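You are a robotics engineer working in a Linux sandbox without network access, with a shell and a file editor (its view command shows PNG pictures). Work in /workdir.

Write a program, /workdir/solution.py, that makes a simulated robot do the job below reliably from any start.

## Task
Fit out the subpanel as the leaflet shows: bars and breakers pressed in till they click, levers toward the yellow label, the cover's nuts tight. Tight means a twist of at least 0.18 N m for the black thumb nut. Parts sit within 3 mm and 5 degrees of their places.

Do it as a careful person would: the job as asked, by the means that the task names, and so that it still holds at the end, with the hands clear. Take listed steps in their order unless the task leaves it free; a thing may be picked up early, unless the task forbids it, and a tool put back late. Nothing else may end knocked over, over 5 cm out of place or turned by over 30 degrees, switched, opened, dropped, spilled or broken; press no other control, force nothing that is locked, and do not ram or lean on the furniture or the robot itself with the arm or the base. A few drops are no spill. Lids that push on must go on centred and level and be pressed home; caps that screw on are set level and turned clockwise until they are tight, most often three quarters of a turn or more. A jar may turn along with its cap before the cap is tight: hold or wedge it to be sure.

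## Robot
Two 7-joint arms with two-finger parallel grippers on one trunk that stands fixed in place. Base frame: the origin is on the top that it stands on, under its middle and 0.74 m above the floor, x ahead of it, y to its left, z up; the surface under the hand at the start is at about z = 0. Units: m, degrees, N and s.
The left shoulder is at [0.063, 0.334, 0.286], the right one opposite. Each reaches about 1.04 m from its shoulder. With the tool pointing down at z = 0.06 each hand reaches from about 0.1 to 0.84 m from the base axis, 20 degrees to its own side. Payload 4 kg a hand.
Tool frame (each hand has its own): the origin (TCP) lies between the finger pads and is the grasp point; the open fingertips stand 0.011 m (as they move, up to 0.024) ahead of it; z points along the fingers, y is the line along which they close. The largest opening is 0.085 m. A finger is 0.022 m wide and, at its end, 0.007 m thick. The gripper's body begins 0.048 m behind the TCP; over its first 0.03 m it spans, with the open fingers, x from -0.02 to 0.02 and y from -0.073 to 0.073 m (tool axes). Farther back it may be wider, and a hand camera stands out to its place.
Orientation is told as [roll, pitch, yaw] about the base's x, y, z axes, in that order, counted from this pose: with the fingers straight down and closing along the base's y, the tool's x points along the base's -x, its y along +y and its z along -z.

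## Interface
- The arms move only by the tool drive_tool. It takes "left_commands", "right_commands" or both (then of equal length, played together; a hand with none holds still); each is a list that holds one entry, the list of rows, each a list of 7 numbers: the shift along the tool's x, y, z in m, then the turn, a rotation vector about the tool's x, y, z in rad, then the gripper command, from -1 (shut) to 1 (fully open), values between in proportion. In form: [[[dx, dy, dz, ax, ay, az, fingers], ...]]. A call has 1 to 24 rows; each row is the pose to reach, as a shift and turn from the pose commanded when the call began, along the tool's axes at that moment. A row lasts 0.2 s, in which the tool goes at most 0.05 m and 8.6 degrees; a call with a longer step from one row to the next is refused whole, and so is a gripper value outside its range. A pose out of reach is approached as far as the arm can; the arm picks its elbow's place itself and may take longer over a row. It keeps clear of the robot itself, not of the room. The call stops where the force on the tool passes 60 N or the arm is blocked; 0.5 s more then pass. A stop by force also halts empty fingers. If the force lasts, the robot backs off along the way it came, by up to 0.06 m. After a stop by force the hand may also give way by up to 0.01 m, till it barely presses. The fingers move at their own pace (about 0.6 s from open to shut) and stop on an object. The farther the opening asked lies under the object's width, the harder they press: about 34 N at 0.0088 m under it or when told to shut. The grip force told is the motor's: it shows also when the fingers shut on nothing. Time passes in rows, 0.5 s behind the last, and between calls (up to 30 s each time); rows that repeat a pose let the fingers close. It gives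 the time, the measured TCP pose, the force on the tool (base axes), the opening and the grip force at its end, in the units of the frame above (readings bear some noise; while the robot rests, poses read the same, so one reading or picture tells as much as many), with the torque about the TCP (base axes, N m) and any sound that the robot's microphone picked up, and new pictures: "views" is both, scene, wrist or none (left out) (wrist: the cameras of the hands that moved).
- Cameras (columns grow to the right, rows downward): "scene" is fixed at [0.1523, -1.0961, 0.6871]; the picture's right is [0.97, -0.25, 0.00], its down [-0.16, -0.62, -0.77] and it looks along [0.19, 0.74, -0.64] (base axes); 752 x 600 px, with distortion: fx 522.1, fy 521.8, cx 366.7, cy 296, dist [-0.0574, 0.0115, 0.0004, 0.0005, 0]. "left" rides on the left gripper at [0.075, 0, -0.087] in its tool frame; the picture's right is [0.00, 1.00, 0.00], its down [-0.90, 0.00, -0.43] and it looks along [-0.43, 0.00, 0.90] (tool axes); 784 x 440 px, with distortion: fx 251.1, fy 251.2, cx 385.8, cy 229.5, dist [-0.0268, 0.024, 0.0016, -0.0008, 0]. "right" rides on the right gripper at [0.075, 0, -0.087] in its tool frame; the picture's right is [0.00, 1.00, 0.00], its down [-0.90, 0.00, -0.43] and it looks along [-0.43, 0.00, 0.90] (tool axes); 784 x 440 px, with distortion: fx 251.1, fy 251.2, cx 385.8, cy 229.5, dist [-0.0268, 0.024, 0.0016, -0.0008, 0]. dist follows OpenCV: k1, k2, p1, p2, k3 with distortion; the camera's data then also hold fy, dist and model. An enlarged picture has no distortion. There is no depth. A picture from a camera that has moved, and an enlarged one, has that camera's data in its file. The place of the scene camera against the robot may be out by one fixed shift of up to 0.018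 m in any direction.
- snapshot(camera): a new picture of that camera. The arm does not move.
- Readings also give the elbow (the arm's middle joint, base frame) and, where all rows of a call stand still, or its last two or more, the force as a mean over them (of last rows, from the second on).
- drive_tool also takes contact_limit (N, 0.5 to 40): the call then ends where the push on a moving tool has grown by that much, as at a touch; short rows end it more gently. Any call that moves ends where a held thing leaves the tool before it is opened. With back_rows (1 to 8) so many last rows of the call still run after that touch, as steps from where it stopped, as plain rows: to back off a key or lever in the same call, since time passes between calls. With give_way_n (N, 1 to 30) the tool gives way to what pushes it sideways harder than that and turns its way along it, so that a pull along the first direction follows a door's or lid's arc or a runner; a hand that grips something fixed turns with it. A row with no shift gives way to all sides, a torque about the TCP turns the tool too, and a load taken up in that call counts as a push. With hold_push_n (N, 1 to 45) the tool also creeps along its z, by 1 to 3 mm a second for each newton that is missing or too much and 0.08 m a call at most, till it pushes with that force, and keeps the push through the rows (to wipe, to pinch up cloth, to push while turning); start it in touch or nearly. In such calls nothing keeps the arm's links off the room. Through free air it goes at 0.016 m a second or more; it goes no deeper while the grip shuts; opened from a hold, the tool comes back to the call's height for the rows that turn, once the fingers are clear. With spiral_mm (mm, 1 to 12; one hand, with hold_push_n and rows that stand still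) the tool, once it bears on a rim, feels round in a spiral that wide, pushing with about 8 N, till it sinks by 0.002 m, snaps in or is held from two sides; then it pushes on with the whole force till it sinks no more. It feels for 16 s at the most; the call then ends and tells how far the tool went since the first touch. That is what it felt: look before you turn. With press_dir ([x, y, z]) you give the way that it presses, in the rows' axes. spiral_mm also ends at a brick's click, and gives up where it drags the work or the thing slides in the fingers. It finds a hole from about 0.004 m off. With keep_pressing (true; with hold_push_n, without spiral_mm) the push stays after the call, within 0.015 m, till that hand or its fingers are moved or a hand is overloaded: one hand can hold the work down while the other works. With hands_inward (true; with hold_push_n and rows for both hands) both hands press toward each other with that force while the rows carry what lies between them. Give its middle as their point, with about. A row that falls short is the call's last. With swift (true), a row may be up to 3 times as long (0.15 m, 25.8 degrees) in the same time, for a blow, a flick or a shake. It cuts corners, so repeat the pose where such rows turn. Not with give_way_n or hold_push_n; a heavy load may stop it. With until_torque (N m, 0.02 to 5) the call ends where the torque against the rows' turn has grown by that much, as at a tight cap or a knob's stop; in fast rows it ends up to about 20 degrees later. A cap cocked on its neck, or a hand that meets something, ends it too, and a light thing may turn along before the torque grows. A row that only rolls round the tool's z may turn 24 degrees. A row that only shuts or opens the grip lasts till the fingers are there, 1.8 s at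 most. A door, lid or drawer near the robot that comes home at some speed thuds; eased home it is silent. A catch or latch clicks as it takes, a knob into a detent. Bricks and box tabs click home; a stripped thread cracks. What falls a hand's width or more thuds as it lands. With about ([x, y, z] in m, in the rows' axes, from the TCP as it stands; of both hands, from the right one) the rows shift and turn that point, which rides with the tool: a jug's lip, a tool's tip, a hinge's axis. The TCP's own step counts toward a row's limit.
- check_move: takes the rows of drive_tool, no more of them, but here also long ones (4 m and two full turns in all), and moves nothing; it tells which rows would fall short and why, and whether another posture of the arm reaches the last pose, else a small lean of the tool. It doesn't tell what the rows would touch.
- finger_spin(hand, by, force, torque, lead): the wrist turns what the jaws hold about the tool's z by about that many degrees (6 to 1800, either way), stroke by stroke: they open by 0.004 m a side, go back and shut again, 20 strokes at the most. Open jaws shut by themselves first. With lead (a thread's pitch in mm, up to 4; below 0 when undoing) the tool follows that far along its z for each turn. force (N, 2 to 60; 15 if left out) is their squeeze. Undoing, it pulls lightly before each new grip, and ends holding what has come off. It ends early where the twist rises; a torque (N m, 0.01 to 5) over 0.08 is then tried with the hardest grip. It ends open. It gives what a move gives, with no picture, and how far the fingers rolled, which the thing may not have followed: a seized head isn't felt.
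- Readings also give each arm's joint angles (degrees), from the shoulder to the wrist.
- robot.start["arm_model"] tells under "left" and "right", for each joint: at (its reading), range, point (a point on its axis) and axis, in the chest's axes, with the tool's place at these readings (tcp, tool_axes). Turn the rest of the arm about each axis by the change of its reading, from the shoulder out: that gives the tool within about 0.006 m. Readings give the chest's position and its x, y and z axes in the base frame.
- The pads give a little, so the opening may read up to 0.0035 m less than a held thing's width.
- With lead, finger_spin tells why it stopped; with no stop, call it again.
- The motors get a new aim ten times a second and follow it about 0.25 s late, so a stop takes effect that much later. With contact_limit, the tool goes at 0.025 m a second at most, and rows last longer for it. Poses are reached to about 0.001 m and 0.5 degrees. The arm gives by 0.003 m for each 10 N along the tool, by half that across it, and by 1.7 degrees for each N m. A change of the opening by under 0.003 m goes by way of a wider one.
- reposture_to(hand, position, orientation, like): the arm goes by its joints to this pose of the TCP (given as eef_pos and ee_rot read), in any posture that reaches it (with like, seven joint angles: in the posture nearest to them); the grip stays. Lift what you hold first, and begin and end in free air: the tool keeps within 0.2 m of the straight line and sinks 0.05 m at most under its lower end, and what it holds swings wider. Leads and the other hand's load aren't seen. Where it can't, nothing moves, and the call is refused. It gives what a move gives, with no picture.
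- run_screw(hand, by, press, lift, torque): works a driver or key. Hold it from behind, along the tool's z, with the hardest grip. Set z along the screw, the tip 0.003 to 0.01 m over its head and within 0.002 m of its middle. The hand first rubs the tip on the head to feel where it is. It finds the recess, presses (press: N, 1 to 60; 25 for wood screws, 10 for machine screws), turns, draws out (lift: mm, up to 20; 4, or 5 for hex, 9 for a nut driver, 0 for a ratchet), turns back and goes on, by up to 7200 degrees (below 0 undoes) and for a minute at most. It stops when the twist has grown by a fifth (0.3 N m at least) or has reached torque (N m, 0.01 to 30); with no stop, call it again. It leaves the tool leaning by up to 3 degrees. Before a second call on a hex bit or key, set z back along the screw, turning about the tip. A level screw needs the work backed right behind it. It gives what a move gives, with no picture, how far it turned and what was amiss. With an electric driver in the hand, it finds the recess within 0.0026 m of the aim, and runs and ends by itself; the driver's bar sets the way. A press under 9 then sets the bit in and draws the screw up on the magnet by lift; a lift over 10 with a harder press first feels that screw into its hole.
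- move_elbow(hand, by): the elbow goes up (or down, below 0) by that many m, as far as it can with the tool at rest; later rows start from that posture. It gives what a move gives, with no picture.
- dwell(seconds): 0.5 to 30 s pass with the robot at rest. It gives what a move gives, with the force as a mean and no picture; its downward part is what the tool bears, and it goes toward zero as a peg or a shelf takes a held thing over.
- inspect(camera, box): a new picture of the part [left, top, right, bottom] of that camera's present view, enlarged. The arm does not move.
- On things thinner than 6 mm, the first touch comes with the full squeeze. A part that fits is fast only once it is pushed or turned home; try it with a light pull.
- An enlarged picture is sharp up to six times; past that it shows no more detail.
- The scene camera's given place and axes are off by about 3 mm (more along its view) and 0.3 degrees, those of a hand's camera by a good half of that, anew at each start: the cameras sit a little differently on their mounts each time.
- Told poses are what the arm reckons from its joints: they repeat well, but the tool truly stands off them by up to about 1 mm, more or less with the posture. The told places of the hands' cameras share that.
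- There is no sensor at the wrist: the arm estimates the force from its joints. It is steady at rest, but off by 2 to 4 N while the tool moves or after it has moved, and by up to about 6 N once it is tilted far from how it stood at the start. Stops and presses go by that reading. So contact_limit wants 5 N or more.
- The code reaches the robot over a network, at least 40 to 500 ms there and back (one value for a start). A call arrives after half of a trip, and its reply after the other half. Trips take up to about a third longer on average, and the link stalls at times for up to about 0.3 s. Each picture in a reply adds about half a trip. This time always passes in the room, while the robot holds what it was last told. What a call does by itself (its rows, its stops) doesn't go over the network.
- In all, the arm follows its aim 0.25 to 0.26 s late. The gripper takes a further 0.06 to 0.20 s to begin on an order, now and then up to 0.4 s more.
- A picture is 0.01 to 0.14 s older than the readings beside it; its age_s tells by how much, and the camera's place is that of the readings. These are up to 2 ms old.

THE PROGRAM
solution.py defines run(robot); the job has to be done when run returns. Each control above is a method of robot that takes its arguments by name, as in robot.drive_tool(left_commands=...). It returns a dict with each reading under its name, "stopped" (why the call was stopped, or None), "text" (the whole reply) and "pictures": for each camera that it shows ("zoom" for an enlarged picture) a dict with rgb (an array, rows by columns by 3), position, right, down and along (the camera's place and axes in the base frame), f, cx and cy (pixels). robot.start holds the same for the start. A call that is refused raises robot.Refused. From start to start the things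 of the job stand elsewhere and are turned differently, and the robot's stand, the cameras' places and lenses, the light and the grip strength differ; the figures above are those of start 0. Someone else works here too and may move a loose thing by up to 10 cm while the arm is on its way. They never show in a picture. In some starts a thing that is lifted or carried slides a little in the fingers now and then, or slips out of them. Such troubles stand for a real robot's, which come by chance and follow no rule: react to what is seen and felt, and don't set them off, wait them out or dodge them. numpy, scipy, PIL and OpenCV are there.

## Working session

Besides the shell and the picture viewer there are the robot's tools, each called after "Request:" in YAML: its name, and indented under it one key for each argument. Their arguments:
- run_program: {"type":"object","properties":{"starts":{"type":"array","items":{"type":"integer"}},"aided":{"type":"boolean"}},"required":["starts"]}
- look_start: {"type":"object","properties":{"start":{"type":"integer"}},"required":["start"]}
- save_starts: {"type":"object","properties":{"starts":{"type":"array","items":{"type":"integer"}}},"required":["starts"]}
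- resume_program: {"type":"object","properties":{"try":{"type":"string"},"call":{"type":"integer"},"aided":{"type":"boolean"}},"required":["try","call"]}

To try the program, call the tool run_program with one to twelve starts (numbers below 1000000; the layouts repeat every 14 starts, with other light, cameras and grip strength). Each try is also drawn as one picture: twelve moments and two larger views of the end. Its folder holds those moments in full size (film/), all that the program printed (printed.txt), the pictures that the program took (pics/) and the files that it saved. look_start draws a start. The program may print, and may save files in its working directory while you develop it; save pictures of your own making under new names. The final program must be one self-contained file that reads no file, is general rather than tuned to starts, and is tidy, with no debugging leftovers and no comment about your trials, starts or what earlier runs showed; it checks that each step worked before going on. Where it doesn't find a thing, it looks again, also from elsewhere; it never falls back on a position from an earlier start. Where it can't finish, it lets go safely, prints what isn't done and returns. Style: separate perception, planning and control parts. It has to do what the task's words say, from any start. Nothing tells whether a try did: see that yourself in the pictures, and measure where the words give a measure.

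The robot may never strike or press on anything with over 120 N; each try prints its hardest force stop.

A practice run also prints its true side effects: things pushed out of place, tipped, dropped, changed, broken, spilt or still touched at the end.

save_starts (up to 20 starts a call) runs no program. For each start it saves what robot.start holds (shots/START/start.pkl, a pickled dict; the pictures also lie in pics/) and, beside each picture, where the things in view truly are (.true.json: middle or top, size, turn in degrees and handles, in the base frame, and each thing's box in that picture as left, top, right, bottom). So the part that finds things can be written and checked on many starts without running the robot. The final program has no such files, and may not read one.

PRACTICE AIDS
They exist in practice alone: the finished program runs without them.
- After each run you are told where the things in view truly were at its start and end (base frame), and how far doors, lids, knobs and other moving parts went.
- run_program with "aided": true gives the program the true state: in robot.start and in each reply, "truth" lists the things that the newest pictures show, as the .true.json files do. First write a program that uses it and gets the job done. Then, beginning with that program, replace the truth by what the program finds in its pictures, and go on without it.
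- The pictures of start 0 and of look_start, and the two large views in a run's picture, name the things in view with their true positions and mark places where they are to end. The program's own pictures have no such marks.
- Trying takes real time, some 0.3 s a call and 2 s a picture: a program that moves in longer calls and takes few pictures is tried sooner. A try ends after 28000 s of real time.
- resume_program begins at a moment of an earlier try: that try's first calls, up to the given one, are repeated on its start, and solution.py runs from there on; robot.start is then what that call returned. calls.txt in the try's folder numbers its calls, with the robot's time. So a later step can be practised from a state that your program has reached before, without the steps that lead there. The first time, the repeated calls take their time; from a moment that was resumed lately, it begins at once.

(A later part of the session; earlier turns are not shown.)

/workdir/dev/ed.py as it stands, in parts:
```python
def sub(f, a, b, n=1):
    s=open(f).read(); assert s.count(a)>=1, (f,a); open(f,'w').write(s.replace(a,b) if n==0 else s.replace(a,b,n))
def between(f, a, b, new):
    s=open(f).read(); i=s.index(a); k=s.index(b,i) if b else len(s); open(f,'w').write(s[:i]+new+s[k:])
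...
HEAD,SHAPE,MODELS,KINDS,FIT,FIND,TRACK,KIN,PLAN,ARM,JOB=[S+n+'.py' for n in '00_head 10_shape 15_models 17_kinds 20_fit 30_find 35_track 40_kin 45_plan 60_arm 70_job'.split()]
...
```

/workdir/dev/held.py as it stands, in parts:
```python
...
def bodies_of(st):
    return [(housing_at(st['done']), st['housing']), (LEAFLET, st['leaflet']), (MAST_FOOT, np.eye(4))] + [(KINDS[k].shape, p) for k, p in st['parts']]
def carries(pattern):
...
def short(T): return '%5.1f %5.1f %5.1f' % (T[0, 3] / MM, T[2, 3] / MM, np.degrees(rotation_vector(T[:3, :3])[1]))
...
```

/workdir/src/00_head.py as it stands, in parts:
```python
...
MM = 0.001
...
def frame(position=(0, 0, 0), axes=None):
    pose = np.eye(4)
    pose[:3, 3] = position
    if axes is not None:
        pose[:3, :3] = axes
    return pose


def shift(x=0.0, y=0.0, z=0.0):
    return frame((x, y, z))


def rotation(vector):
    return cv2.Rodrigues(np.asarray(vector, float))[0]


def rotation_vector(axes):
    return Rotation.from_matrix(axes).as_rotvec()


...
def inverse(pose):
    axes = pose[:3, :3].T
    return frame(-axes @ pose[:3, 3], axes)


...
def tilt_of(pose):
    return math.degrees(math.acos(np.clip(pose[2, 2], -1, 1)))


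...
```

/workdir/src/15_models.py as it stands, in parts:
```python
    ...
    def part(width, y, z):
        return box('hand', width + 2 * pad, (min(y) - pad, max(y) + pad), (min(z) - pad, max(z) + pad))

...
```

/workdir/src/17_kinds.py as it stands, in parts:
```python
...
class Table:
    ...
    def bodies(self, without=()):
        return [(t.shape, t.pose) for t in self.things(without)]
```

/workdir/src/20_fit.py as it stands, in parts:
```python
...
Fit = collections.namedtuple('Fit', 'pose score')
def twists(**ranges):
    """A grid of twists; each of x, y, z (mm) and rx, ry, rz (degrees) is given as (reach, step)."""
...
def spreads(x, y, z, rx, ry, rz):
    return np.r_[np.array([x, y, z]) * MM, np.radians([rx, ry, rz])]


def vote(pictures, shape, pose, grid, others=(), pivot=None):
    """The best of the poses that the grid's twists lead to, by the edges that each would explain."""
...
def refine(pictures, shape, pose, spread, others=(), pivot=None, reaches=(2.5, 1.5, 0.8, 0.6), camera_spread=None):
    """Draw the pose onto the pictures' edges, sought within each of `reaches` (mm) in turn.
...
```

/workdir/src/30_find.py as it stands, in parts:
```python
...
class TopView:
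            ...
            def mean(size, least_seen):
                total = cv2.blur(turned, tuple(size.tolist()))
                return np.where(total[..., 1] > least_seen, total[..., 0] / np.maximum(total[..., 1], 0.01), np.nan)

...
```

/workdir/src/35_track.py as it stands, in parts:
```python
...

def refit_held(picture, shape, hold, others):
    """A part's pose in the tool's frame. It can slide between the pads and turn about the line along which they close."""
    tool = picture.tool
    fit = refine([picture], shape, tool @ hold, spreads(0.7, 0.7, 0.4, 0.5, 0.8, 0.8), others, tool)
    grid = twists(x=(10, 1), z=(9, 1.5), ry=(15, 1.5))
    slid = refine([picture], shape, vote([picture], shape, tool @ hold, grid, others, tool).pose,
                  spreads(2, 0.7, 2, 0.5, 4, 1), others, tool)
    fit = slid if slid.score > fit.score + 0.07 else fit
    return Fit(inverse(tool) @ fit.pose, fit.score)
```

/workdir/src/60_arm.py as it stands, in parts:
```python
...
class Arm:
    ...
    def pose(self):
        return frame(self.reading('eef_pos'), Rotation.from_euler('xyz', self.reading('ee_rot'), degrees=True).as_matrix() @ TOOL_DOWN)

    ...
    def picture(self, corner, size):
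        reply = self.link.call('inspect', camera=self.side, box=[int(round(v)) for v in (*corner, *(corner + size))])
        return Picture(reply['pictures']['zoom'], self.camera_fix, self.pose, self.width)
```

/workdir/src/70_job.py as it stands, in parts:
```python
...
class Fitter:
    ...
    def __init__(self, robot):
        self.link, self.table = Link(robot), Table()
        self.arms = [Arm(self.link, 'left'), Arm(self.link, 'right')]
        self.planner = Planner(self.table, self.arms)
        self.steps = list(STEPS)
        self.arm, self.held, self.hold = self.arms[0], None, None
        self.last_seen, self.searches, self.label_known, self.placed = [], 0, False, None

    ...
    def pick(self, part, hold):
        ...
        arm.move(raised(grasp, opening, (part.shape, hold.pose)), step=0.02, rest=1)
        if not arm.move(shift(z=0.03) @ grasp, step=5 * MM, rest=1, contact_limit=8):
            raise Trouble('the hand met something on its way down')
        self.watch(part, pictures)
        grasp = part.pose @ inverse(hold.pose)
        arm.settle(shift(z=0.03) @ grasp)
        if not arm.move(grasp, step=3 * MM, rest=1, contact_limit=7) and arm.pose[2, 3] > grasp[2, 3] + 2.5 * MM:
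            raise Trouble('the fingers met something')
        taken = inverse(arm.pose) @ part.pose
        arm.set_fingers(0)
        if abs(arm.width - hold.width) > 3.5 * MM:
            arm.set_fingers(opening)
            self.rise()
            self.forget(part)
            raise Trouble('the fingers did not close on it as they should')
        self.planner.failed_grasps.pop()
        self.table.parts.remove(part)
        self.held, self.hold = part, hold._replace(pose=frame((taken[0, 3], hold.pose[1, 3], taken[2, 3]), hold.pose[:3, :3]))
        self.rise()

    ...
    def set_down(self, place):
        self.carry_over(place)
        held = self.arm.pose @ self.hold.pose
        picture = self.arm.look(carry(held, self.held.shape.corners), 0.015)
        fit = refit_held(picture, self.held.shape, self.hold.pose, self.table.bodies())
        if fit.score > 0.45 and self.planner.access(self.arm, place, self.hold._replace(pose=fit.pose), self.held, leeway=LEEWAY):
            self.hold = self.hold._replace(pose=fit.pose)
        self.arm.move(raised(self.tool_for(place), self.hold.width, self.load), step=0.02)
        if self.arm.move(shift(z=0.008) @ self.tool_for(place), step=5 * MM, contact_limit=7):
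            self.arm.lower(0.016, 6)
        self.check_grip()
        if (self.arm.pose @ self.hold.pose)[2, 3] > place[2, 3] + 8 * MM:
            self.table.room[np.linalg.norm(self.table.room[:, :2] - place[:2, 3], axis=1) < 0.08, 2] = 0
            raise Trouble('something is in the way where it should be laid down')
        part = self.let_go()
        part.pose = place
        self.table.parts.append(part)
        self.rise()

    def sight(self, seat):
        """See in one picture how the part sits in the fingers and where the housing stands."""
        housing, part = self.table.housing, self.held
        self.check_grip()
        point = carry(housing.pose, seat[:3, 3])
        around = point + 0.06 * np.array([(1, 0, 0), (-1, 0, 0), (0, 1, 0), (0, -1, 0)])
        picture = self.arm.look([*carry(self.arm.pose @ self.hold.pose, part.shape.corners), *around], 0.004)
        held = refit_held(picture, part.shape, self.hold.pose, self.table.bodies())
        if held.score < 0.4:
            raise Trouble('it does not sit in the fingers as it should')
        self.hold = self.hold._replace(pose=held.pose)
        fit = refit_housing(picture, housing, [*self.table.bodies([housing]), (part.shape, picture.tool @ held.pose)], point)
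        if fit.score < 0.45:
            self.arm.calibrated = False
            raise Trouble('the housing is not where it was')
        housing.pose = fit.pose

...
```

```bash
cd /workdir; cat dev/mock.py; cat dev/held.py dev/ed.py dev/build.py
```

```text
import sys; sys.path.insert(0, '/workdir/dev')
from lib import *
LEAF = {0:(0.672,-0.202,-86),1:(0.681,0.111,-90),2:(0.674,0.192,-86),3:(0.59,0.168,-89),4:(0.639,-0.199,-92),5:(0.628,0.198,-88),6:(0.689,0.152,-91),7:(0.659,0.124,-82),8:(0.682,0.103,-92),9:(0.681,0.172,-92),10:(0.666,-0.181,-92),11:(0.673,0.124,-86),12:(0.675,0.117,-90),13:(0.649,0.04,-88)}
SPAN = {0:(-0.87,0.38),10:(-0.87,0.38),4:(-0.81,0.44),3:(-0.41,0.84),5:(-0.41,0.84),13:(-0.56,0.68)}
class Refused(Exception): pass
class Mock:
    Refused = Refused
    def __init__(self, i, seed=0, trouble=0.0):
        self.rng = np.random.default_rng(seed); self.trouble = trouble
        self.start = start(i); self.t = 0; self.n = 0; self.pics = 0; self.heard = None; self.issues = []
        self.housing, self.parts = true_things(i)
        if i == 5: self.parts.append(Thing(GROMMET.shape, standing(0.093, 0.249, 0, 30), GROMMET))
        if i == 10 and sum(p.kind is NUT for p in self.parts) < 2: self.parts.append(Thing(NUT.shape, standing(0.155, 0.088, 0, 0), NUT))
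        x, y, yaw = LEAF[i]; p = leaflet_pose(0, 0, yaw); m = carry(p, LEAFLET.middle)
        self.leaflet = Thing(LEAFLET, leaflet_pose(x - m[0], y - m[1], yaw)); self.span = SPAN.get(i, (-0.46, 0.78))
        self.label = Thing(Shape([box('yellow', 100, (-97.4, -97.1), (33, 61))]), self.housing.pose)
        cover = [p for p in self.parts if p.kind is COVER][0]
        self.tray = Thing(Shape([box('board', 330, 250, (-4, -0.2))]), cover.pose.copy())
        self.chain = {s: Chain(self.start, s) for s in ('left', 'right')}
        self.q = {s: np.radians(self.start[s + '_joint angles']) for s in self.chain}
        self.tool = {s: self.chain[s].forward(self.q[s])[0] for s in self.chain}
        self.w = {s: FULL_OPENING for s in self.chain}; self.held = {s: None for s in self.chain}
        self.err = {s: self.rng.normal(size=6) * spreads(1.8, 1.8, 2.5, .2, .2, .2) for s in self.chain}
        self.seated = []; self.done = {}
    def note(self, s):
        if s not in self.issues: self.issues.append(s); print('   !! t=%.0f' % self.t, s)
    def reply(self, stopped=None, **extra):
        r = dict(stopped=stopped, time_s=self.t, text='', **extra); self.n += 1
        if self.heard: r['heard'] = self.heard; self.heard = None
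        for s, T in self.tool.items():
            r.update({s + '_eef_pos': T[:3, 3].round(4).tolist(), s + '_ee_rot': Rotation.from_matrix(T[:3, :3] @ TOOL_DOWN).as_euler('xyz', degrees=True).round(1).tolist(),
                      s + '_gripper_width': self.w[s], s + '_joint angles': np.degrees(self.q[s]).tolist(), s + '_force': [0, 0, 0], s + '_ft_torque': [0, 0, 0], s + '_finger_force': 0})
        return r
    def things(self): return [self.housing, self.leaflet, self.tray, Thing(MAST_FOOT, np.eye(4)), *self.parts]
    def seat_of(self, part):
        for k, o in STEPS:
            d = inverse(self.housing.pose @ frame(np.array(o) * MM)) @ part.pose
            if k is part.kind and np.linalg.norm(d[:2, 3]) < 1.2 * MM and tilt_of(d) < 3 and min(yaw_gap(yaw_of(d), t) for t in k.turns) < (16 if k is NUT else 1.5): return d
    def touch(self, s):
        pts = hand_points(self.tool[s], self.w[s]); h = self.held[s]
        def hit(pts, skip, depth):
            if pts[:, 2].min() < -depth: return 'table'
            for t in self.things():
                if t in skip or np.linalg.norm(t.middle - self.tool[s][:3, 3]) > t.shape.radius + 0.25: continue
                loc = carry(inverse(t.pose), pts); loc = loc[(np.abs(loc - t.shape.middle) < t.shape.size / 2).all(1)]
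                if len(loc) and t.shape.gap(loc).min() < -depth: return t.kind.name if t.kind else 'housing' if t is self.housing else 'leaflet/tray'
        r = hit(pts, [h[0]] if h else [], 0.8 * MM)
        if r: return 'hand on ' + r
        if h:
            d = self.seat_of(h[0])
            if d is not None:
                if d[2, 3] < h[0].kind.thread + 1 * MM and h[0].kind.clicks and h[0] not in self.seated: self.heard = 'snap'; self.seated.append(h[0])
                return 'seat' if d[2, 3] < h[0].kind.thread else None
            r = hit(carry(h[0].pose, h[0].shape.points), [h[0]], 0.3 * MM)
            return r and 'part on ' + r
    def put(self, s, T):
        self.tool[s] = T
        if self.held[s]: self.held[s][0].pose = T @ self.held[s][1]
    def drop(self, s):
        part = self.held[s][0]; self.held[s] = None
        if self.seat_of(part) is not None and self.seat_of(part)[2, 3] < 8 * MM: self.done[part] = self.t; return
        low = part.level
        if low > 0.008 or min(abs(tilt_of(part.pose) - tilt_of(r)) for r in part.kind.rests) > 8:
            self.note('dropped %s from %.3f' % (part.kind.name, low))
            for k in range(500):
                part.pose = standing(*(part.middle[:2] * (k == 0) + (k > 0) * self.tool[s][:2, 3] + self.rng.normal(size=2) * (0.02 + k * 0.0005)), 0, self.rng.uniform(0, 360)) @ (part.kind.rests[self.rng.integers(len(part.kind.rests))] if part.kind.lead_in != 5 * MM else part.kind.rests[self.rng.choice([0, 3, 3])])
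                pts = carry(part.pose, part.shape.points)
                if 0.18 < part.middle[0] < 0.5 and all(t is part or t.shape.gap(carry(inverse(t.pose), pts)).min() > 0.01 for t in self.things()): break
            print('      lies at', fmt(part.pose))
    def fingers(self, s, w):
        if self.held[s]:
            if w > self.w[s] + 1 * MM: self.drop(s)
            else: return
        if w < self.w[s]:
            T = self.tool[s]
            for p in self.parts:
                g = np.stack(np.meshgrid(np.arange(-11, 11.1, 2), np.arange(-43, 43, 0.25), np.arange(-12, 0.1, 2), indexing='ij'), -1).reshape(-1, 3) * MM
                if np.linalg.norm(p.middle - T[:3, 3]) > 0.1: continue
                g = g[np.abs(g[:, 1]) < self.w[s] / 2] + [0, 0, fingertip(min(self.w[s], 0.05)) - 0.7 * MM]
                y = g[p.shape.gap(carry(inverse(p.pose) @ T, g)) < 0, 1]
                if len(y) and y.max() - y.min() > w:
                    hold = shift(y=-(y.max() + y.min()) / 2) @ inverse(T) @ p.pose
                    self.held[s] = (p, inverse(T) @ p.pose if p in self.done else hold); self.w[s] = y.max() - y.min(); self.put(s, T); return
        self.w[s] = w
    def drive_tool(self, views, left_commands=None, right_commands=None, contact_limit=None, until_torque=None):
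        s = 'left' if left_commands else 'right'; rows = (left_commands or right_commands)[0]; assert 1 <= len(rows) <= 24
        T0 = self.tool[s]; self.t += 0.8
        for r in rows:
            self.fingers(s, (r[6] + 1) / 2 * FULL_OPENING)
            T = T0 @ frame(r[:3], rotation(r[3:6])); A = self.tool[s]; D = inverse(A) @ T
            roll = distance(A, T) < 1e-5 and tilt_of(D) < 0.01
            if distance(A, T) > 0.05 or angle_between(A, T) > (24 if roll else 8.6): raise Refused('step too long %s' % fmt(D))
            self.t += max(0.2, distance(A, T) / 0.025 if contact_limit else 0)
            if until_torque and self.held[s]:
                nut = self.held[s][0]; d = self.seat_of(nut); deg = -yaw_of(T @ inverse(A))
                off = np.linalg.norm((T @ self.held[s][1] - nut.pose)[:2, 3])
                if d is None or off > 0.0015: self.note('stroke off centre %.1f' % (off / MM))
                if d is not None and d[2, 3] < 0 and deg > 1: return self.reply('the torque grew')
                nut.pose = shift(z=-deg / 360 * MM) @ nut.pose @ turn('z', -deg); self.tool[s] = T; self.held[s] = nut, inverse(T) @ nut.pose
            else:
              for u in np.linspace(0, 1, 2 + int(distance(A, T) / (0.0005 if contact_limit and distance(A, T) < 0.002 else 0.003)))[1:]:
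                B = self.tool[s]; self.put(s, blend(A, T, u)); c = self.touch(s) if self.tool[s][2, 3] <= B[2, 3] + 1e-5 and distance(A, T) > 1e-5 else None
                if c:
                    if c not in ('seat', 'part on table') or not contact_limit: self.note('%s (limit %s)' % (c, contact_limit))
                    self.put(s, B); return self.reply('force')
            q = self.chain[s].solve(T, self.q[s], 0.02)
            if q is None: self.note('no ik in drive')
            else: self.q[s] = q
        return self.reply()
    def reposture_to(self, hand, position, orientation, like):
        a, b = self.q[hand], np.radians(like); self.t += travel([a, b]); slip = self.held[hand] and self.rng.random() < self.trouble and self.held[hand][0].kind is not COVER
        if self.held[hand] and self.rng.random() < self.trouble:
            p, h = self.held[hand]; tw = self.rng.normal(size=6) * spreads(2, 0, 2, 0, 3, 0); self.held[hand] = p, frame(tw[:3], rotation(tw[3:])) @ h; self.note('slid %s' % fmt(frame(tw[:3], rotation(tw[3:]))))
        for u in np.linspace(0, 1, 8):
            self.q[hand] = a + u * (b - a); self.put(hand, self.chain[hand].forward(self.q[hand])[0])
            c = self.touch(hand)
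            if c: self.note('reposture: ' + c)
            if slip and u > 0.1: self.drop(hand); self.w[hand] = 0; return self.reply('it left the tool')
        if not self.held[hand] and self.tool[hand][2, 3] < 0.2 and self.rng.random() < self.trouble:
            p = min(self.parts, key=lambda p: np.linalg.norm(p.middle - self.tool[hand][:3, 3]))
            old = p.pose
            for k in range(30 if p not in self.done and p.kind is not COVER else 0):
                p.pose = shift(*self.rng.uniform(-0.07, 0.07, 2)) @ old @ turn('z', self.rng.uniform(-40, 40) * (tilt_of(old) < 5)); pts = carry(p.pose, p.shape.points)
                if p.middle[0] > 0.14 and all(t is p or t.shape.gap(carry(inverse(t.pose), pts)).min() > 0.012 for t in self.things()): self.note('moved %s to %s' % (p.kind.name, fmt(p.pose))); break
                p.pose = old
        return self.reply()
    def inspect(self, camera, box):
        self.pics += 1; self.t += 0.15
        z = 784 / (box[2] - box[0]); f = 251.1 * z; c = (np.array([385.8, 229.5]) - box[:2]) * z
        told = self.tool[camera] @ CAMERA_ON_TOOL; cam = nudged(told, self.err[camera], told)
        u, v = np.meshgrid(np.arange(784), np.arange(440)); rays = unit(np.stack([(u - c[0]) / f, (v - c[1]) / f, 1 + 0 * u], -1).reshape(-1, 3)) @ cam[:3, :3].T
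        bodies = [(t.shape, t.pose) for t in self.things() + [self.label]] + [(gripper_shape(round(self.w[camera] / MM), camera=False), self.tool[camera])]
        eye = cam[:3, 3]
        def mat(r): return np.concatenate([cast(bodies, eye, r[k:k + 20000])[1] for k in range(0, len(r), 20000)])
        R = rays.reshape(440, 784, 3); m = mat(R[1::3, 1::3].reshape(-1, 3)).reshape(147, 261).astype(np.uint8)
        edge = cv2.morphologyEx(m, cv2.MORPH_GRADIENT, np.ones((3, 3), np.uint8)) > 0
        up = lambda a: np.pad(a.repeat(3, 0).repeat(3, 1), ((0, 0), (0, 1)), 'edge')[:440]
        m, edge = up(m), up(edge); m[edge] = mat(R[edge])
        im = PALETTE[m.ravel()]; g = eye + rays * (eye[2] / np.maximum(-rays[:, 2], 1e-3))[:, None]
        im[(m.ravel() == TABLE) & ((g[:, 1] < self.span[0]) | (g[:, 1] > self.span[1]) | (g[:, 0] > 0.75))] = (90, 70, 55)
        im = cv2.GaussianBlur(im.reshape(440, 784, 3), (0, 0), 0.8) + self.rng.normal(size=(440, 784, 1)) * 2
        self.last = np.clip(im, 0, 255).astype(np.uint8)
        return self.reply(pictures={'zoom': dict(rgb=self.last, position=told[:3, 3], right=told[:3, 0], down=told[:3, 1], along=told[:3, 2], f=f, cx=c[0], cy=c[1])})
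if __name__ == '__main__':
    import os
    if os.environ.get('REC'):
        import lib; d = '/workdir/runs/mock' + os.environ['REC']; os.makedirs(d, exist_ok=True); os.chdir(d); exec(open('/workdir/dev/rec.py').read(), lib.__dict__)
    if os.environ.get('N'):
        _s0 = Fitter.do_step
        def _s(self):
            if len(STEPS) - len(self.steps) >= int(os.environ['N']): raise Trouble('enough')
            _s0(self)
        Fitter.do_step = _s
    _tr = Planner.transfer
    def tr(self, kind, seat):
        t0 = time.time(); t = _tr(self, kind, seat)
        print('  %4.0f' % m.t, kind.name, t and (t.arm.side, 'seat' if t.place is None else 'relay ' + fmt(t.place), 'hold %.0f cost %.0f' % (t.hold.cost, t.cost)), '%.1fs' % (time.time() - t0), flush=True)
        return t
    Planner.transfer = tr
    for a in sys.argv[2:]:
        t0 = time.time(); print('layout', a, flush=True); m = Mock(int(a) % 14, int(a), float(sys.argv[1])); run(m)
        print('== layout', a, 'done', len(m.done), 'sim %.0f calls %d pics %d real %.0f' % (m.t, m.n, m.pics, time.time() - t0), m.issues, flush=True)
from lib import *
KINDS = dict(RED=RED, YELLOW=YELLOW, BLUE=BLUE, DOUBLE=DOUBLE, GROUND_BAR=GROUND_BAR, NEUTRAL_BAR=NEUTRAL_BAR, GROMMET=GROMMET, NUT=NUT, COVER=COVER)
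def housing_at(done):
    s = HOUSING
    for k, o in STEPS[:done]: s = s.joined(k.shape, np.array(o) * MM)
    return s
def bodies_of(st):
    return [(housing_at(st['done']), st['housing']), (LEAFLET, st['leaflet']), (MAST_FOOT, np.eye(4))] + [(KINDS[k].shape, p) for k, p in st['parts']]
def carries(pattern):
    for d in sorted(glob.glob('/workdir/runs/' + pattern)):
        group = []
        for f in sorted(glob.glob(d + '/p*.pkl')):
            st = pickle.load(open(f, 'rb')).get('state')
            if st and st.get('held'):
                p = loadp(f); p.state = st; group.append(p)
            elif group:
                yield d.split('/')[-1], KINDS[group[0].state['held'][0]], group; group = []
def short(T): return '%5.1f %5.1f %5.1f' % (T[0, 3] / MM, T[2, 3] / MM, np.degrees(rotation_vector(T[:3, :3])[1]))
if __name__ == '__main__':
  for pat in sys.argv[1:]:
    for name, kind, pics in carries(pat):
        h0 = pics[0].state['hold'][0]
        for p in pics:
            others, tool, shape = bodies_of(p.state), p.tool, kind.shape
            a = refine([p], shape, tool @ h0, spreads(0.7, 0.7, 0.4, 0.5, 0.8, 0.8), others, tool)
            b = refine([p], shape, vote([p], shape, tool @ h0, twists(x=(10, 1), z=(9, 1.5), ry=(15, 1.5)), others, tool).pose, spreads(2, 0.7, 2, 0.5, 4, 1), others, tool)
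            print(name[:3], name[9:], p.name[-7:-4], '%-14s' % kind.name, '| %s %.2f' % (short(inverse(tool) @ a.pose @ inverse(h0)), a.score), '| %s %.2f' % (short(inverse(tool) @ b.pose @ inverse(h0)), b.score))
def sub(f, a, b, n=1):
    s=open(f).read(); assert s.count(a)>=1, (f,a); open(f,'w').write(s.replace(a,b) if n==0 else s.replace(a,b,n))
def between(f, a, b, new):
    s=open(f).read(); i=s.index(a); k=s.index(b,i) if b else len(s); open(f,'w').write(s[:i]+new+s[k:])
S='/workdir/src/'
HEAD,SHAPE,MODELS,KINDS,FIT,FIND,TRACK,KIN,PLAN,ARM,JOB=[S+n+'.py' for n in '00_head 10_shape 15_models 17_kinds 20_fit 30_find 35_track 40_kin 45_plan 60_arm 70_job'.split()]
MOCK,REC='/workdir/dev/mock.py','/workdir/dev/rec.py'
import sys, glob
def source(extra=()):
    return ''.join(open(f).read() for f in sorted(glob.glob('/workdir/src/*.py')) + ['/workdir/dev/%s.py' % e for e in extra])
if __name__ == '__main__':
    open('/workdir/solution.py', 'w').write(source(sys.argv[1:]))
    compile(source(sys.argv[1:]), 'solution.py', 'exec')
```

```bash
cd /workdir/dev; python3 - <<'E'
from ed import *
between(TRACK, 'def refit_held', None, '''def refit_held(picture, shape, taken, latest, others):
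    """A part's pose in the tool's frame, given how it was taken and how it was last seen.

    It can slide between the pads, though hardly upward, and turn about the line along which they close.
    Of two fits that are about as good, the one that needs the smaller slide is believed.
    """
    tool = picture.tool

    def merit(fit):
        slide = inverse(tool) @ fit.pose @ inverse(taken)
        size = math.hypot(np.linalg.norm(slide[[0, 2], 3]) / MM, math.degrees(rotation_vector(slide[:3, :3])[1]) / 2)
        return fit.score - 0.012 * size - 0.03 * max(0, -slide[2, 3] / MM - 1)

    kept = [refine([picture], shape, tool @ hold, spreads(0.7, 0.7, 0.4, 0.5, 0.8, 0.8), others, tool) for hold in (taken, latest)]
    guesses = [vote([picture], shape, tool @ shift(z=sunk * MM) @ taken, twists(x=(7, 0.5), ry=(12, 1)), others, tool)
               for sunk in (0, 2.5, 5, 7.5)]
    slid = [refine([picture], shape, guess.pose, spreads(1, 0.7, 1, 0.5, 2, 1), others, tool, (1.5, 1, 0.7, 0.6)) for guess in guesses]
    fit = max(kept + slid, key=lambda fit: merit(fit) + 0.03 * any(fit is other for other in kept))
    return Fit(inverse(tool) @ fit.pose, fit.score)
''')
sub(JOB, "self.arm, self.held, self.hold = self.arms[0], None, None", "self.arm, self.held, self.hold, self.taken = self.arms[0], None, None, None")
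sub(JOB, """        self.held, self.hold = part, hold._replace(pose=frame((taken[0, 3], hold.pose[1, 3], taken[2, 3]), hold.pose[:3, :3]))
""", """        self.taken = frame((in_hand[0, 3], hold.pose[1, 3], in_hand[2, 3]), hold.pose[:3, :3])
        self.held, self.hold = part, hold._replace(pose=self.taken)
""")
sub(JOB, "        taken = inverse(arm.pose) @ part.pose\n", "        in_hand = inverse(arm.pose) @ part.pose\n")
sub(JOB, "refit_held(picture, self.held.shape, self.hold.pose, self.table.bodies())", "refit_held(picture, self.held.shape, self.taken, self.hold.pose, self.table.bodies())")
sub(JOB, "refit_held(picture, part.shape, self.hold.pose, self.table.bodies())", "refit_held(picture, part.shape, self.taken, self.hold.pose, self.table.bodies())")
E
cat > held4.py <<'E'
from held2 import *
def src(picture, shape, holds, others): return refit_held(picture, shape, holds[0], holds[-1], others)
rng = np.random.default_rng(0); res = {}
for pat in sys.argv[1:]:
    for name, kind, pics in carries(pat):
        if len(pics) < 2: continue
        h0 = pics[0].state['hold'][0]; p = pics[1]
        true = src(p, kind.shape, [h0], bodies_of(p.state)).pose
        line = '%s %-14s true %s' % (name[9:], kind.name, short(true @ inverse(h0)))
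        for k in range(3):
            tw = np.array([rng.uniform(-3, 3) * MM, 0, rng.uniform(1, 6) * MM, 0, np.radians(rng.uniform(-5, 5)), 0]) * (k > 0)
            prior = inverse(frame(tw[:3], rotation(tw[3:]))) @ true if k else h0
            holds = [prior]; t0 = time.time()
            for p in pics[:2]: holds = [prior, src(p, kind.shape, holds, bodies_of(p.state)).pose]
            e = inverse(true) @ holds[-1]; err = (abs(np.linalg.norm(e[:2, 3])) / MM, e[2, 3] / MM, tilt_of(e))
            res.setdefault(k > 0, []).append(err + (time.time() - t0,))
            line += ' %4.1f %4.1f %4.1f |' % err
        print(line, flush=True)
for k, v in res.items(): v = np.abs(v); print(k, v.mean(0).round(2), (v[:, 0] > 1).mean().round(2))
E
OMP_NUM_THREADS=1 python3 -W ignore held4.py '02[0-9]*' 2>&1 | tail -50
```

```text
4 cover          true   0.2   0.2  -0.3  0.0 -0.0  0.0 |  0.1 -0.0  0.0 |  0.0 -0.1  0.1 |
4 thumb nut      true  -0.3   0.0   0.1  0.0  0.0  0.0 |  1.6 -1.0  1.9 |  0.3  0.1  0.7 |
49 green bar      true  -0.2  -0.1   0.3  0.0  0.0  0.0 |  0.2  0.5  0.1 |  0.1  0.2  0.1 |
49 white bar      true  -0.2  -0.8   0.8  0.0  0.0  0.0 |  0.2  0.4  0.3 |  0.5  0.8  0.6 |
49 green breaker  true   0.6   0.6  -0.6  0.0  0.0  0.0 |  0.1 -1.3  0.8 |  0.3 -0.9  0.3 |
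44 green bar      true  -0.4  -0.2   0.3  0.0  0.0  0.0 |  0.1 -0.1  0.3 |  0.1  0.0  0.2 |
44 white bar      true  -0.3   2.8   1.4  0.0  0.0  0.0 |  0.1  0.2  0.2 |  0.1  0.2  0.2 |
44 green breaker  true  -0.8   0.7   0.8  0.0  0.0  0.0 |  0.7 -0.2  0.6 |  0.2  0.2  0.0 |
46 green bar      true  -0.1  -0.3   0.2  0.1  0.2  0.1 |  0.4  0.8  0.1 |  0.7  1.2  0.4 |
46 white bar      true   0.1  -0.0   1.0  0.0  0.0  0.0 |  0.1 -0.2  0.3 |  0.1 -0.2  0.3 |
46 green breaker  true   0.5   0.2   0.7  0.0  0.0  0.0 |  0.5 -0.5  0.3 |  0.5 -0.5  0.2 |
48 green bar      true   1.3   0.1   0.4  0.1  0.0  0.0 |  0.1  0.2  0.1 |  0.1  0.3  0.2 |
48 white bar      true  -0.4  -0.0   1.4  0.0 -0.1  0.0 |  0.2  0.2  0.2 |  0.1 -0.2  0.1 |
48 green breaker  true   0.8   0.6  -0.5  0.4 -0.4  0.2 |  0.4 -0.4  0.3 |  0.3 -0.5  0.1 |
54 green bar      true   0.3   0.4   1.0  0.0  0.0  0.0 |  0.1  0.8  0.5 |  0.1  0.3  0.1 |
54 white bar      true  -0.2   0.3   1.0  0.0  0.0  0.0 |  0.1 -0.1  0.1 |  0.1 -0.1  0.1 |
54 green breaker  true  -0.2   0.9   0.8  0.0  0.0  0.0 |  0.1  0.0  0.1 |  0.1 -0.1  0.1 |
55 green bar      true  -0.3  -0.1   0.3  0.1  0.0  0.1 |  0.1  0.3  0.2 |  0.1  0.1  0.2 |
55 white bar      true  -1.0   0.3   0.7  0.0  0.0  0.0 |  0.0 -0.1  0.1 |  0.1 -0.2  0.1 |
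55 green breaker  true   0.0   1.4   0.6  0.0  0.0  0.0 |  0.1 -0.1  0.1 |  0.6  0.5  0.9 |
False [0.03 0.04 0.03 0.54] 0.0
True [0.24 0.35 0.29 0.54] 0.02
```

```bash
cd /workdir/dev; (OMP_NUM_THREADS=1 python3 -W ignore mock.py 0 0 1 2 3 4 5 6 > /tmp/m1.txt 2>&1 &) ; OMP_NUM_THREADS=1 timeout 570 python3 -W ignore mock.py 0 7 8 9 10 11 12 13 > /tmp/m2.txt 2>&1; grep -v "'seat'" /tmp/m1.txt /tmp/m2.txt | cut -c1-200
```

```text
/tmp/m1.txt:layout 0
/tmp/m1.txt:The subpanel is fitted out.
/tmp/m1.txt:== layout 0 done 14 sim 796 calls 402 pics 81 real 62 []
/tmp/m1.txt:layout 1
/tmp/m1.txt:The subpanel is fitted out.
/tmp/m1.txt:== layout 1 done 14 sim 884 calls 424 pics 84 real 70 []
/tmp/m1.txt:layout 2
/tmp/m1.txt:   142 green breaker ('left', 'relay [392.0 4.5 0.0 | 0.00 0.00 180.00]', 'hold 7 cost 31') 2.7s
/tmp/m1.txt:   500 grommet ('left', 'relay [113.0 85.5 0.0 | 0.00 0.00 -150.00]', 'hold 0 cost 52') 2.0s
/tmp/m1.txt:   784 thumb nut ('left', 'relay [300.1 -9.4 5.4 | 0.00 51.00 -150.00]', 'hold 16 cost 52') 16.3s
/tmp/m1.txt:   821 thumb nut ('left', 'relay [293.0 -13.5 0.0 | 0.00 0.00 -90.00]', 'hold 0 cost 20') 8.9s
/tmp/m1.txt:The subpanel is fitted out.
/tmp/m1.txt:== layout 2 done 14 sim 986 calls 503 pics 96 real 98 []
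/tmp/m1.txt:layout 3
/tmp/m1.txt:   304 red breaker ('left', 'relay [338.0 451.5 0.0 | 0.00 0.00 -60.00]', 'hold 4 cost 24') 1.4s
/tmp/m1.txt:   382 blue breaker ('left', 'relay [158.0 100.5 0.0 | 0.00 0.00 -90.00]', 'hold 4 cost 33') 1.0s
/tmp/m1.txt:   555 grommet ('left', 'relay [158.0 91.5 0.0 | 0.00 0.00 -150.00]', 'hold 4 cost 30') 2.2s
/tmp/m1.txt:   794 thumb nut ('left', 'relay [356.0 -16.5 0.0 | 0.00 0.00 0.00]', 'hold 4 cost 31') 12.5s
/tmp/m1.txt:The subpanel is fitted out.
/tmp/m1.txt:== layout 3 done 14 sim 955 calls 488 pics 93 real 70 []
/tmp/m1.txt:layout 4
/tmp/m1.txt:    98 white bar ('right', 'relay [356.0 -400.5 0.0 | 0.00 0.00 0.00]', 'hold 4 cost 72') 2.9s
/tmp/m1.txt:   122 white bar ('right', 'relay [356.0 -400.5 0.0 | 0.00 0.00 0.00]', 'hold 4 cost 30') 2.3s
/tmp/m1.txt:   458 yellow breaker ('left', 'relay [122.0 -58.5 0.0 | 0.00 0.00 120.00]', 'hold 1 cost 18') 2.9s
/tmp/m1.txt:   594 grommet ('right', 'relay [140.0 -49.5 0.0 | 0.00 0.00 150.00]', 'hold 2 cost 46') 1.4s
/tmp/m1.txt:The subpanel is fitted out.
/tmp/m1.txt:== layout 4 done 14 sim 1108 calls 511 pics 93 real 75 []
/tmp/m1.txt:layout 5
/tmp/m1.txt:   354 blue breaker ('left', 'relay [194.0 115.5 0.0 | 0.00 0.00 90.00]', 'hold 4 cost 37') 1.4s
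/tmp/m1.txt:   485 grommet ('left', 'relay [356.0 457.5 0.0 | 0.00 0.00 180.00]', 'hold 6 cost 32') 2.4s
/tmp/m1.txt:   567 grommet ('left', 'relay [194.0 115.5 0.0 | 0.00 0.00 90.00]', 'hold 6 cost 35') 2.4s
/tmp/m1.txt:The subpanel is fitted out.
/tmp/m1.txt:== layout 5 done 14 sim 930 calls 467 pics 90 real 71 []
/tmp/m1.txt:layout 6
/tmp/m1.txt:    44 green bar ('left', 'relay [158.0 100.5 0.0 | 0.00 0.00 0.00]', 'hold 15 cost 75') 2.8s
/tmp/m1.txt:    69 green bar ('left', 'relay [158.0 100.5 0.0 | 0.00 0.00 30.00]', 'hold 15 cost 50') 2.5s
/tmp/m1.txt:The subpanel is fitted out.
/tmp/m1.txt:== layout 6 done 14 sim 867 calls 438 pics 87 real 78 []
/tmp/m2.txt:layout 7
/tmp/m2.txt:   145 green breaker ('left', 'relay [320.0 310.5 0.0 | 0.00 0.00 -60.00]', 'hold 4 cost 29') 1.8s
/tmp/m2.txt:   535 grommet ('left', 'relay [311.0 310.5 0.0 | 0.00 0.00 150.00]', 'hold 6 cost 40') 2.8s
/tmp/m2.txt:   655 thumb nut ('left', 'relay [365.0 319.5 0.0 | 0.00 0.00 0.00]', 'hold 4 cost 28') 10.2s
/tmp/m2.txt:   810 thumb nut ('left', 'relay [311.0 310.5 0.0 | 0.00 0.00 0.00]', 'hold 2 cost 24') 8.1s
/tmp/m2.txt:thumb nut: it lies otherwise than it seemed
/tmp/m2.txt:   814 thumb nut ('left', 'relay [311.0 310.5 0.0 | 0.00 0.00 30.00]', 'hold 0 cost 33') 7.9s
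/tmp/m2.txt:The subpanel is fitted out.
/tmp/m2.txt:== layout 7 done 14 sim 977 calls 493 pics 94 real 102 []
/tmp/m2.txt:layout 8
/tmp/m2.txt:   321 red breaker ('left', 'relay [311.0 328.5 0.0 | 0.00 0.00 60.00]', 'hold 7 cost 32') 2.9s
/tmp/m2.txt:   484 grommet ('left', 'relay [347.0 301.5 0.0 | 0.00 0.00 90.00]', 'hold 0 cost 49') 7.1s
/tmp/m2.txt:   809 thumb nut ('left', 'relay [383.0 328.5 0.0 | 0.00 0.00 30.00]', 'hold 4 cost 31') 7.2s
/tmp/m2.txt:The subpanel is fitted out.
/tmp/m2.txt:== layout 8 done 14 sim 974 calls 479 pics 93 real 84 []
/tmp/m2.txt:layout 9
/tmp/m2.txt:   148 green breaker ('left', 'relay [356.0 406.5 0.0 | 0.00 0.00 -60.00]', 'hold 4 cost 25') 1.5s
/tmp/m2.txt:   551 grommet ('left', 'relay [212.0 127.5 0.0 | 0.00 0.00 90.00]', 'hold 3 cost 24') 1.7s
/tmp/m2.txt:   786 thumb nut ('right', 'relay [212.0 127.5 0.0 | 0.00 0.00 -30.00]', 'hold 4 cost 44') 9.4s
/tmp/m2.txt:The subpanel is fitted out.
/tmp/m2.txt:== layout 9 done 14 sim 966 calls 483 pics 93 real 75 []
/tmp/m2.txt:layout 10
/tmp/m2.txt:The subpanel is fitted out.
/tmp/m2.txt:== layout 10 done 14 sim 881 calls 424 pics 84 real 61 []
/tmp/m2.txt:layout 11
/tmp/m2.txt:   316 red breaker ('left', 'relay [374.0 346.5 0.0 | 0.00 0.00 30.00]', 'hold 6 cost 27') 1.8s
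/tmp/m2.txt:   484 grommet ('left', 'relay [167.0 -4.5 0.0 | 0.00 0.00 150.00]', 'hold 2 cost 54') 4.9s
/tmp/m2.txt:   689 thumb nut ('left', 'relay [158.0 -4.5 0.0 | 0.00 0.00 0.00]', 'hold 6 cost 35') 24.3s
/tmp/m2.txt:   841 thumb nut ('left', 'relay [410.0 346.5 0.0 | 0.00 0.00 0.00]', 'hold 2 cost 23') 4.6s
/tmp/m2.txt:The subpanel is fitted out.
/tmp/m2.txt:== layout 11 done 14 sim 1004 calls 504 pics 96 real 101 []
/tmp/m2.txt:layout 12
/tmp/m2.txt:    43 green bar ('right', 'relay [185.0 106.5 0.0 | 0.00 0.00 120.00]', 'hold 15 cost 66') 3.3s
/tmp/m2.txt:    60 green bar ('right', 'relay [194.0 115.5 0.0 | 0.00 0.00 120.00]', 'hold 15 cost 42') 2.2s
/tmp/m2.txt:   487 grommet ('left', 'relay [347.0 421.5 0.0 | 0.00 0.00 120.00]', 'hold 4 cost 28') 2.2s
/tmp/m2.txt:   774 thumb nut ('left', 'relay [374.0 -55.5 0.0 | 0.00 0.00 -60.00]', 'hold 4 cost 35') 16.3s
/tmp/m2.txt:The subpanel is fitted out.
/tmp/m2.txt:== layout 12 done 14 sim 944 calls 476 pics 93 real 97 []
/tmp/m2.txt:layout 13
/tmp/m2.txt:    44 green bar ('left', 'relay [284.0 205.5 0.0 | 0.00 0.00 0.00]', 'hold 11 cost 66') 1.9s
/tmp/m2.txt:    71 green bar ('left', 'relay [302.0 259.5 0.0 | 0.00 0.00 -30.00]', 'hold 11 cost 43') 1.8s
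```

```bash
cd /workdir; python3 dev/build.py rec; df -h /workdir | tail -1; du -sh runs
```

```text
/dev/vda        252G  2.2G   79G   3% /
712M	runs
```

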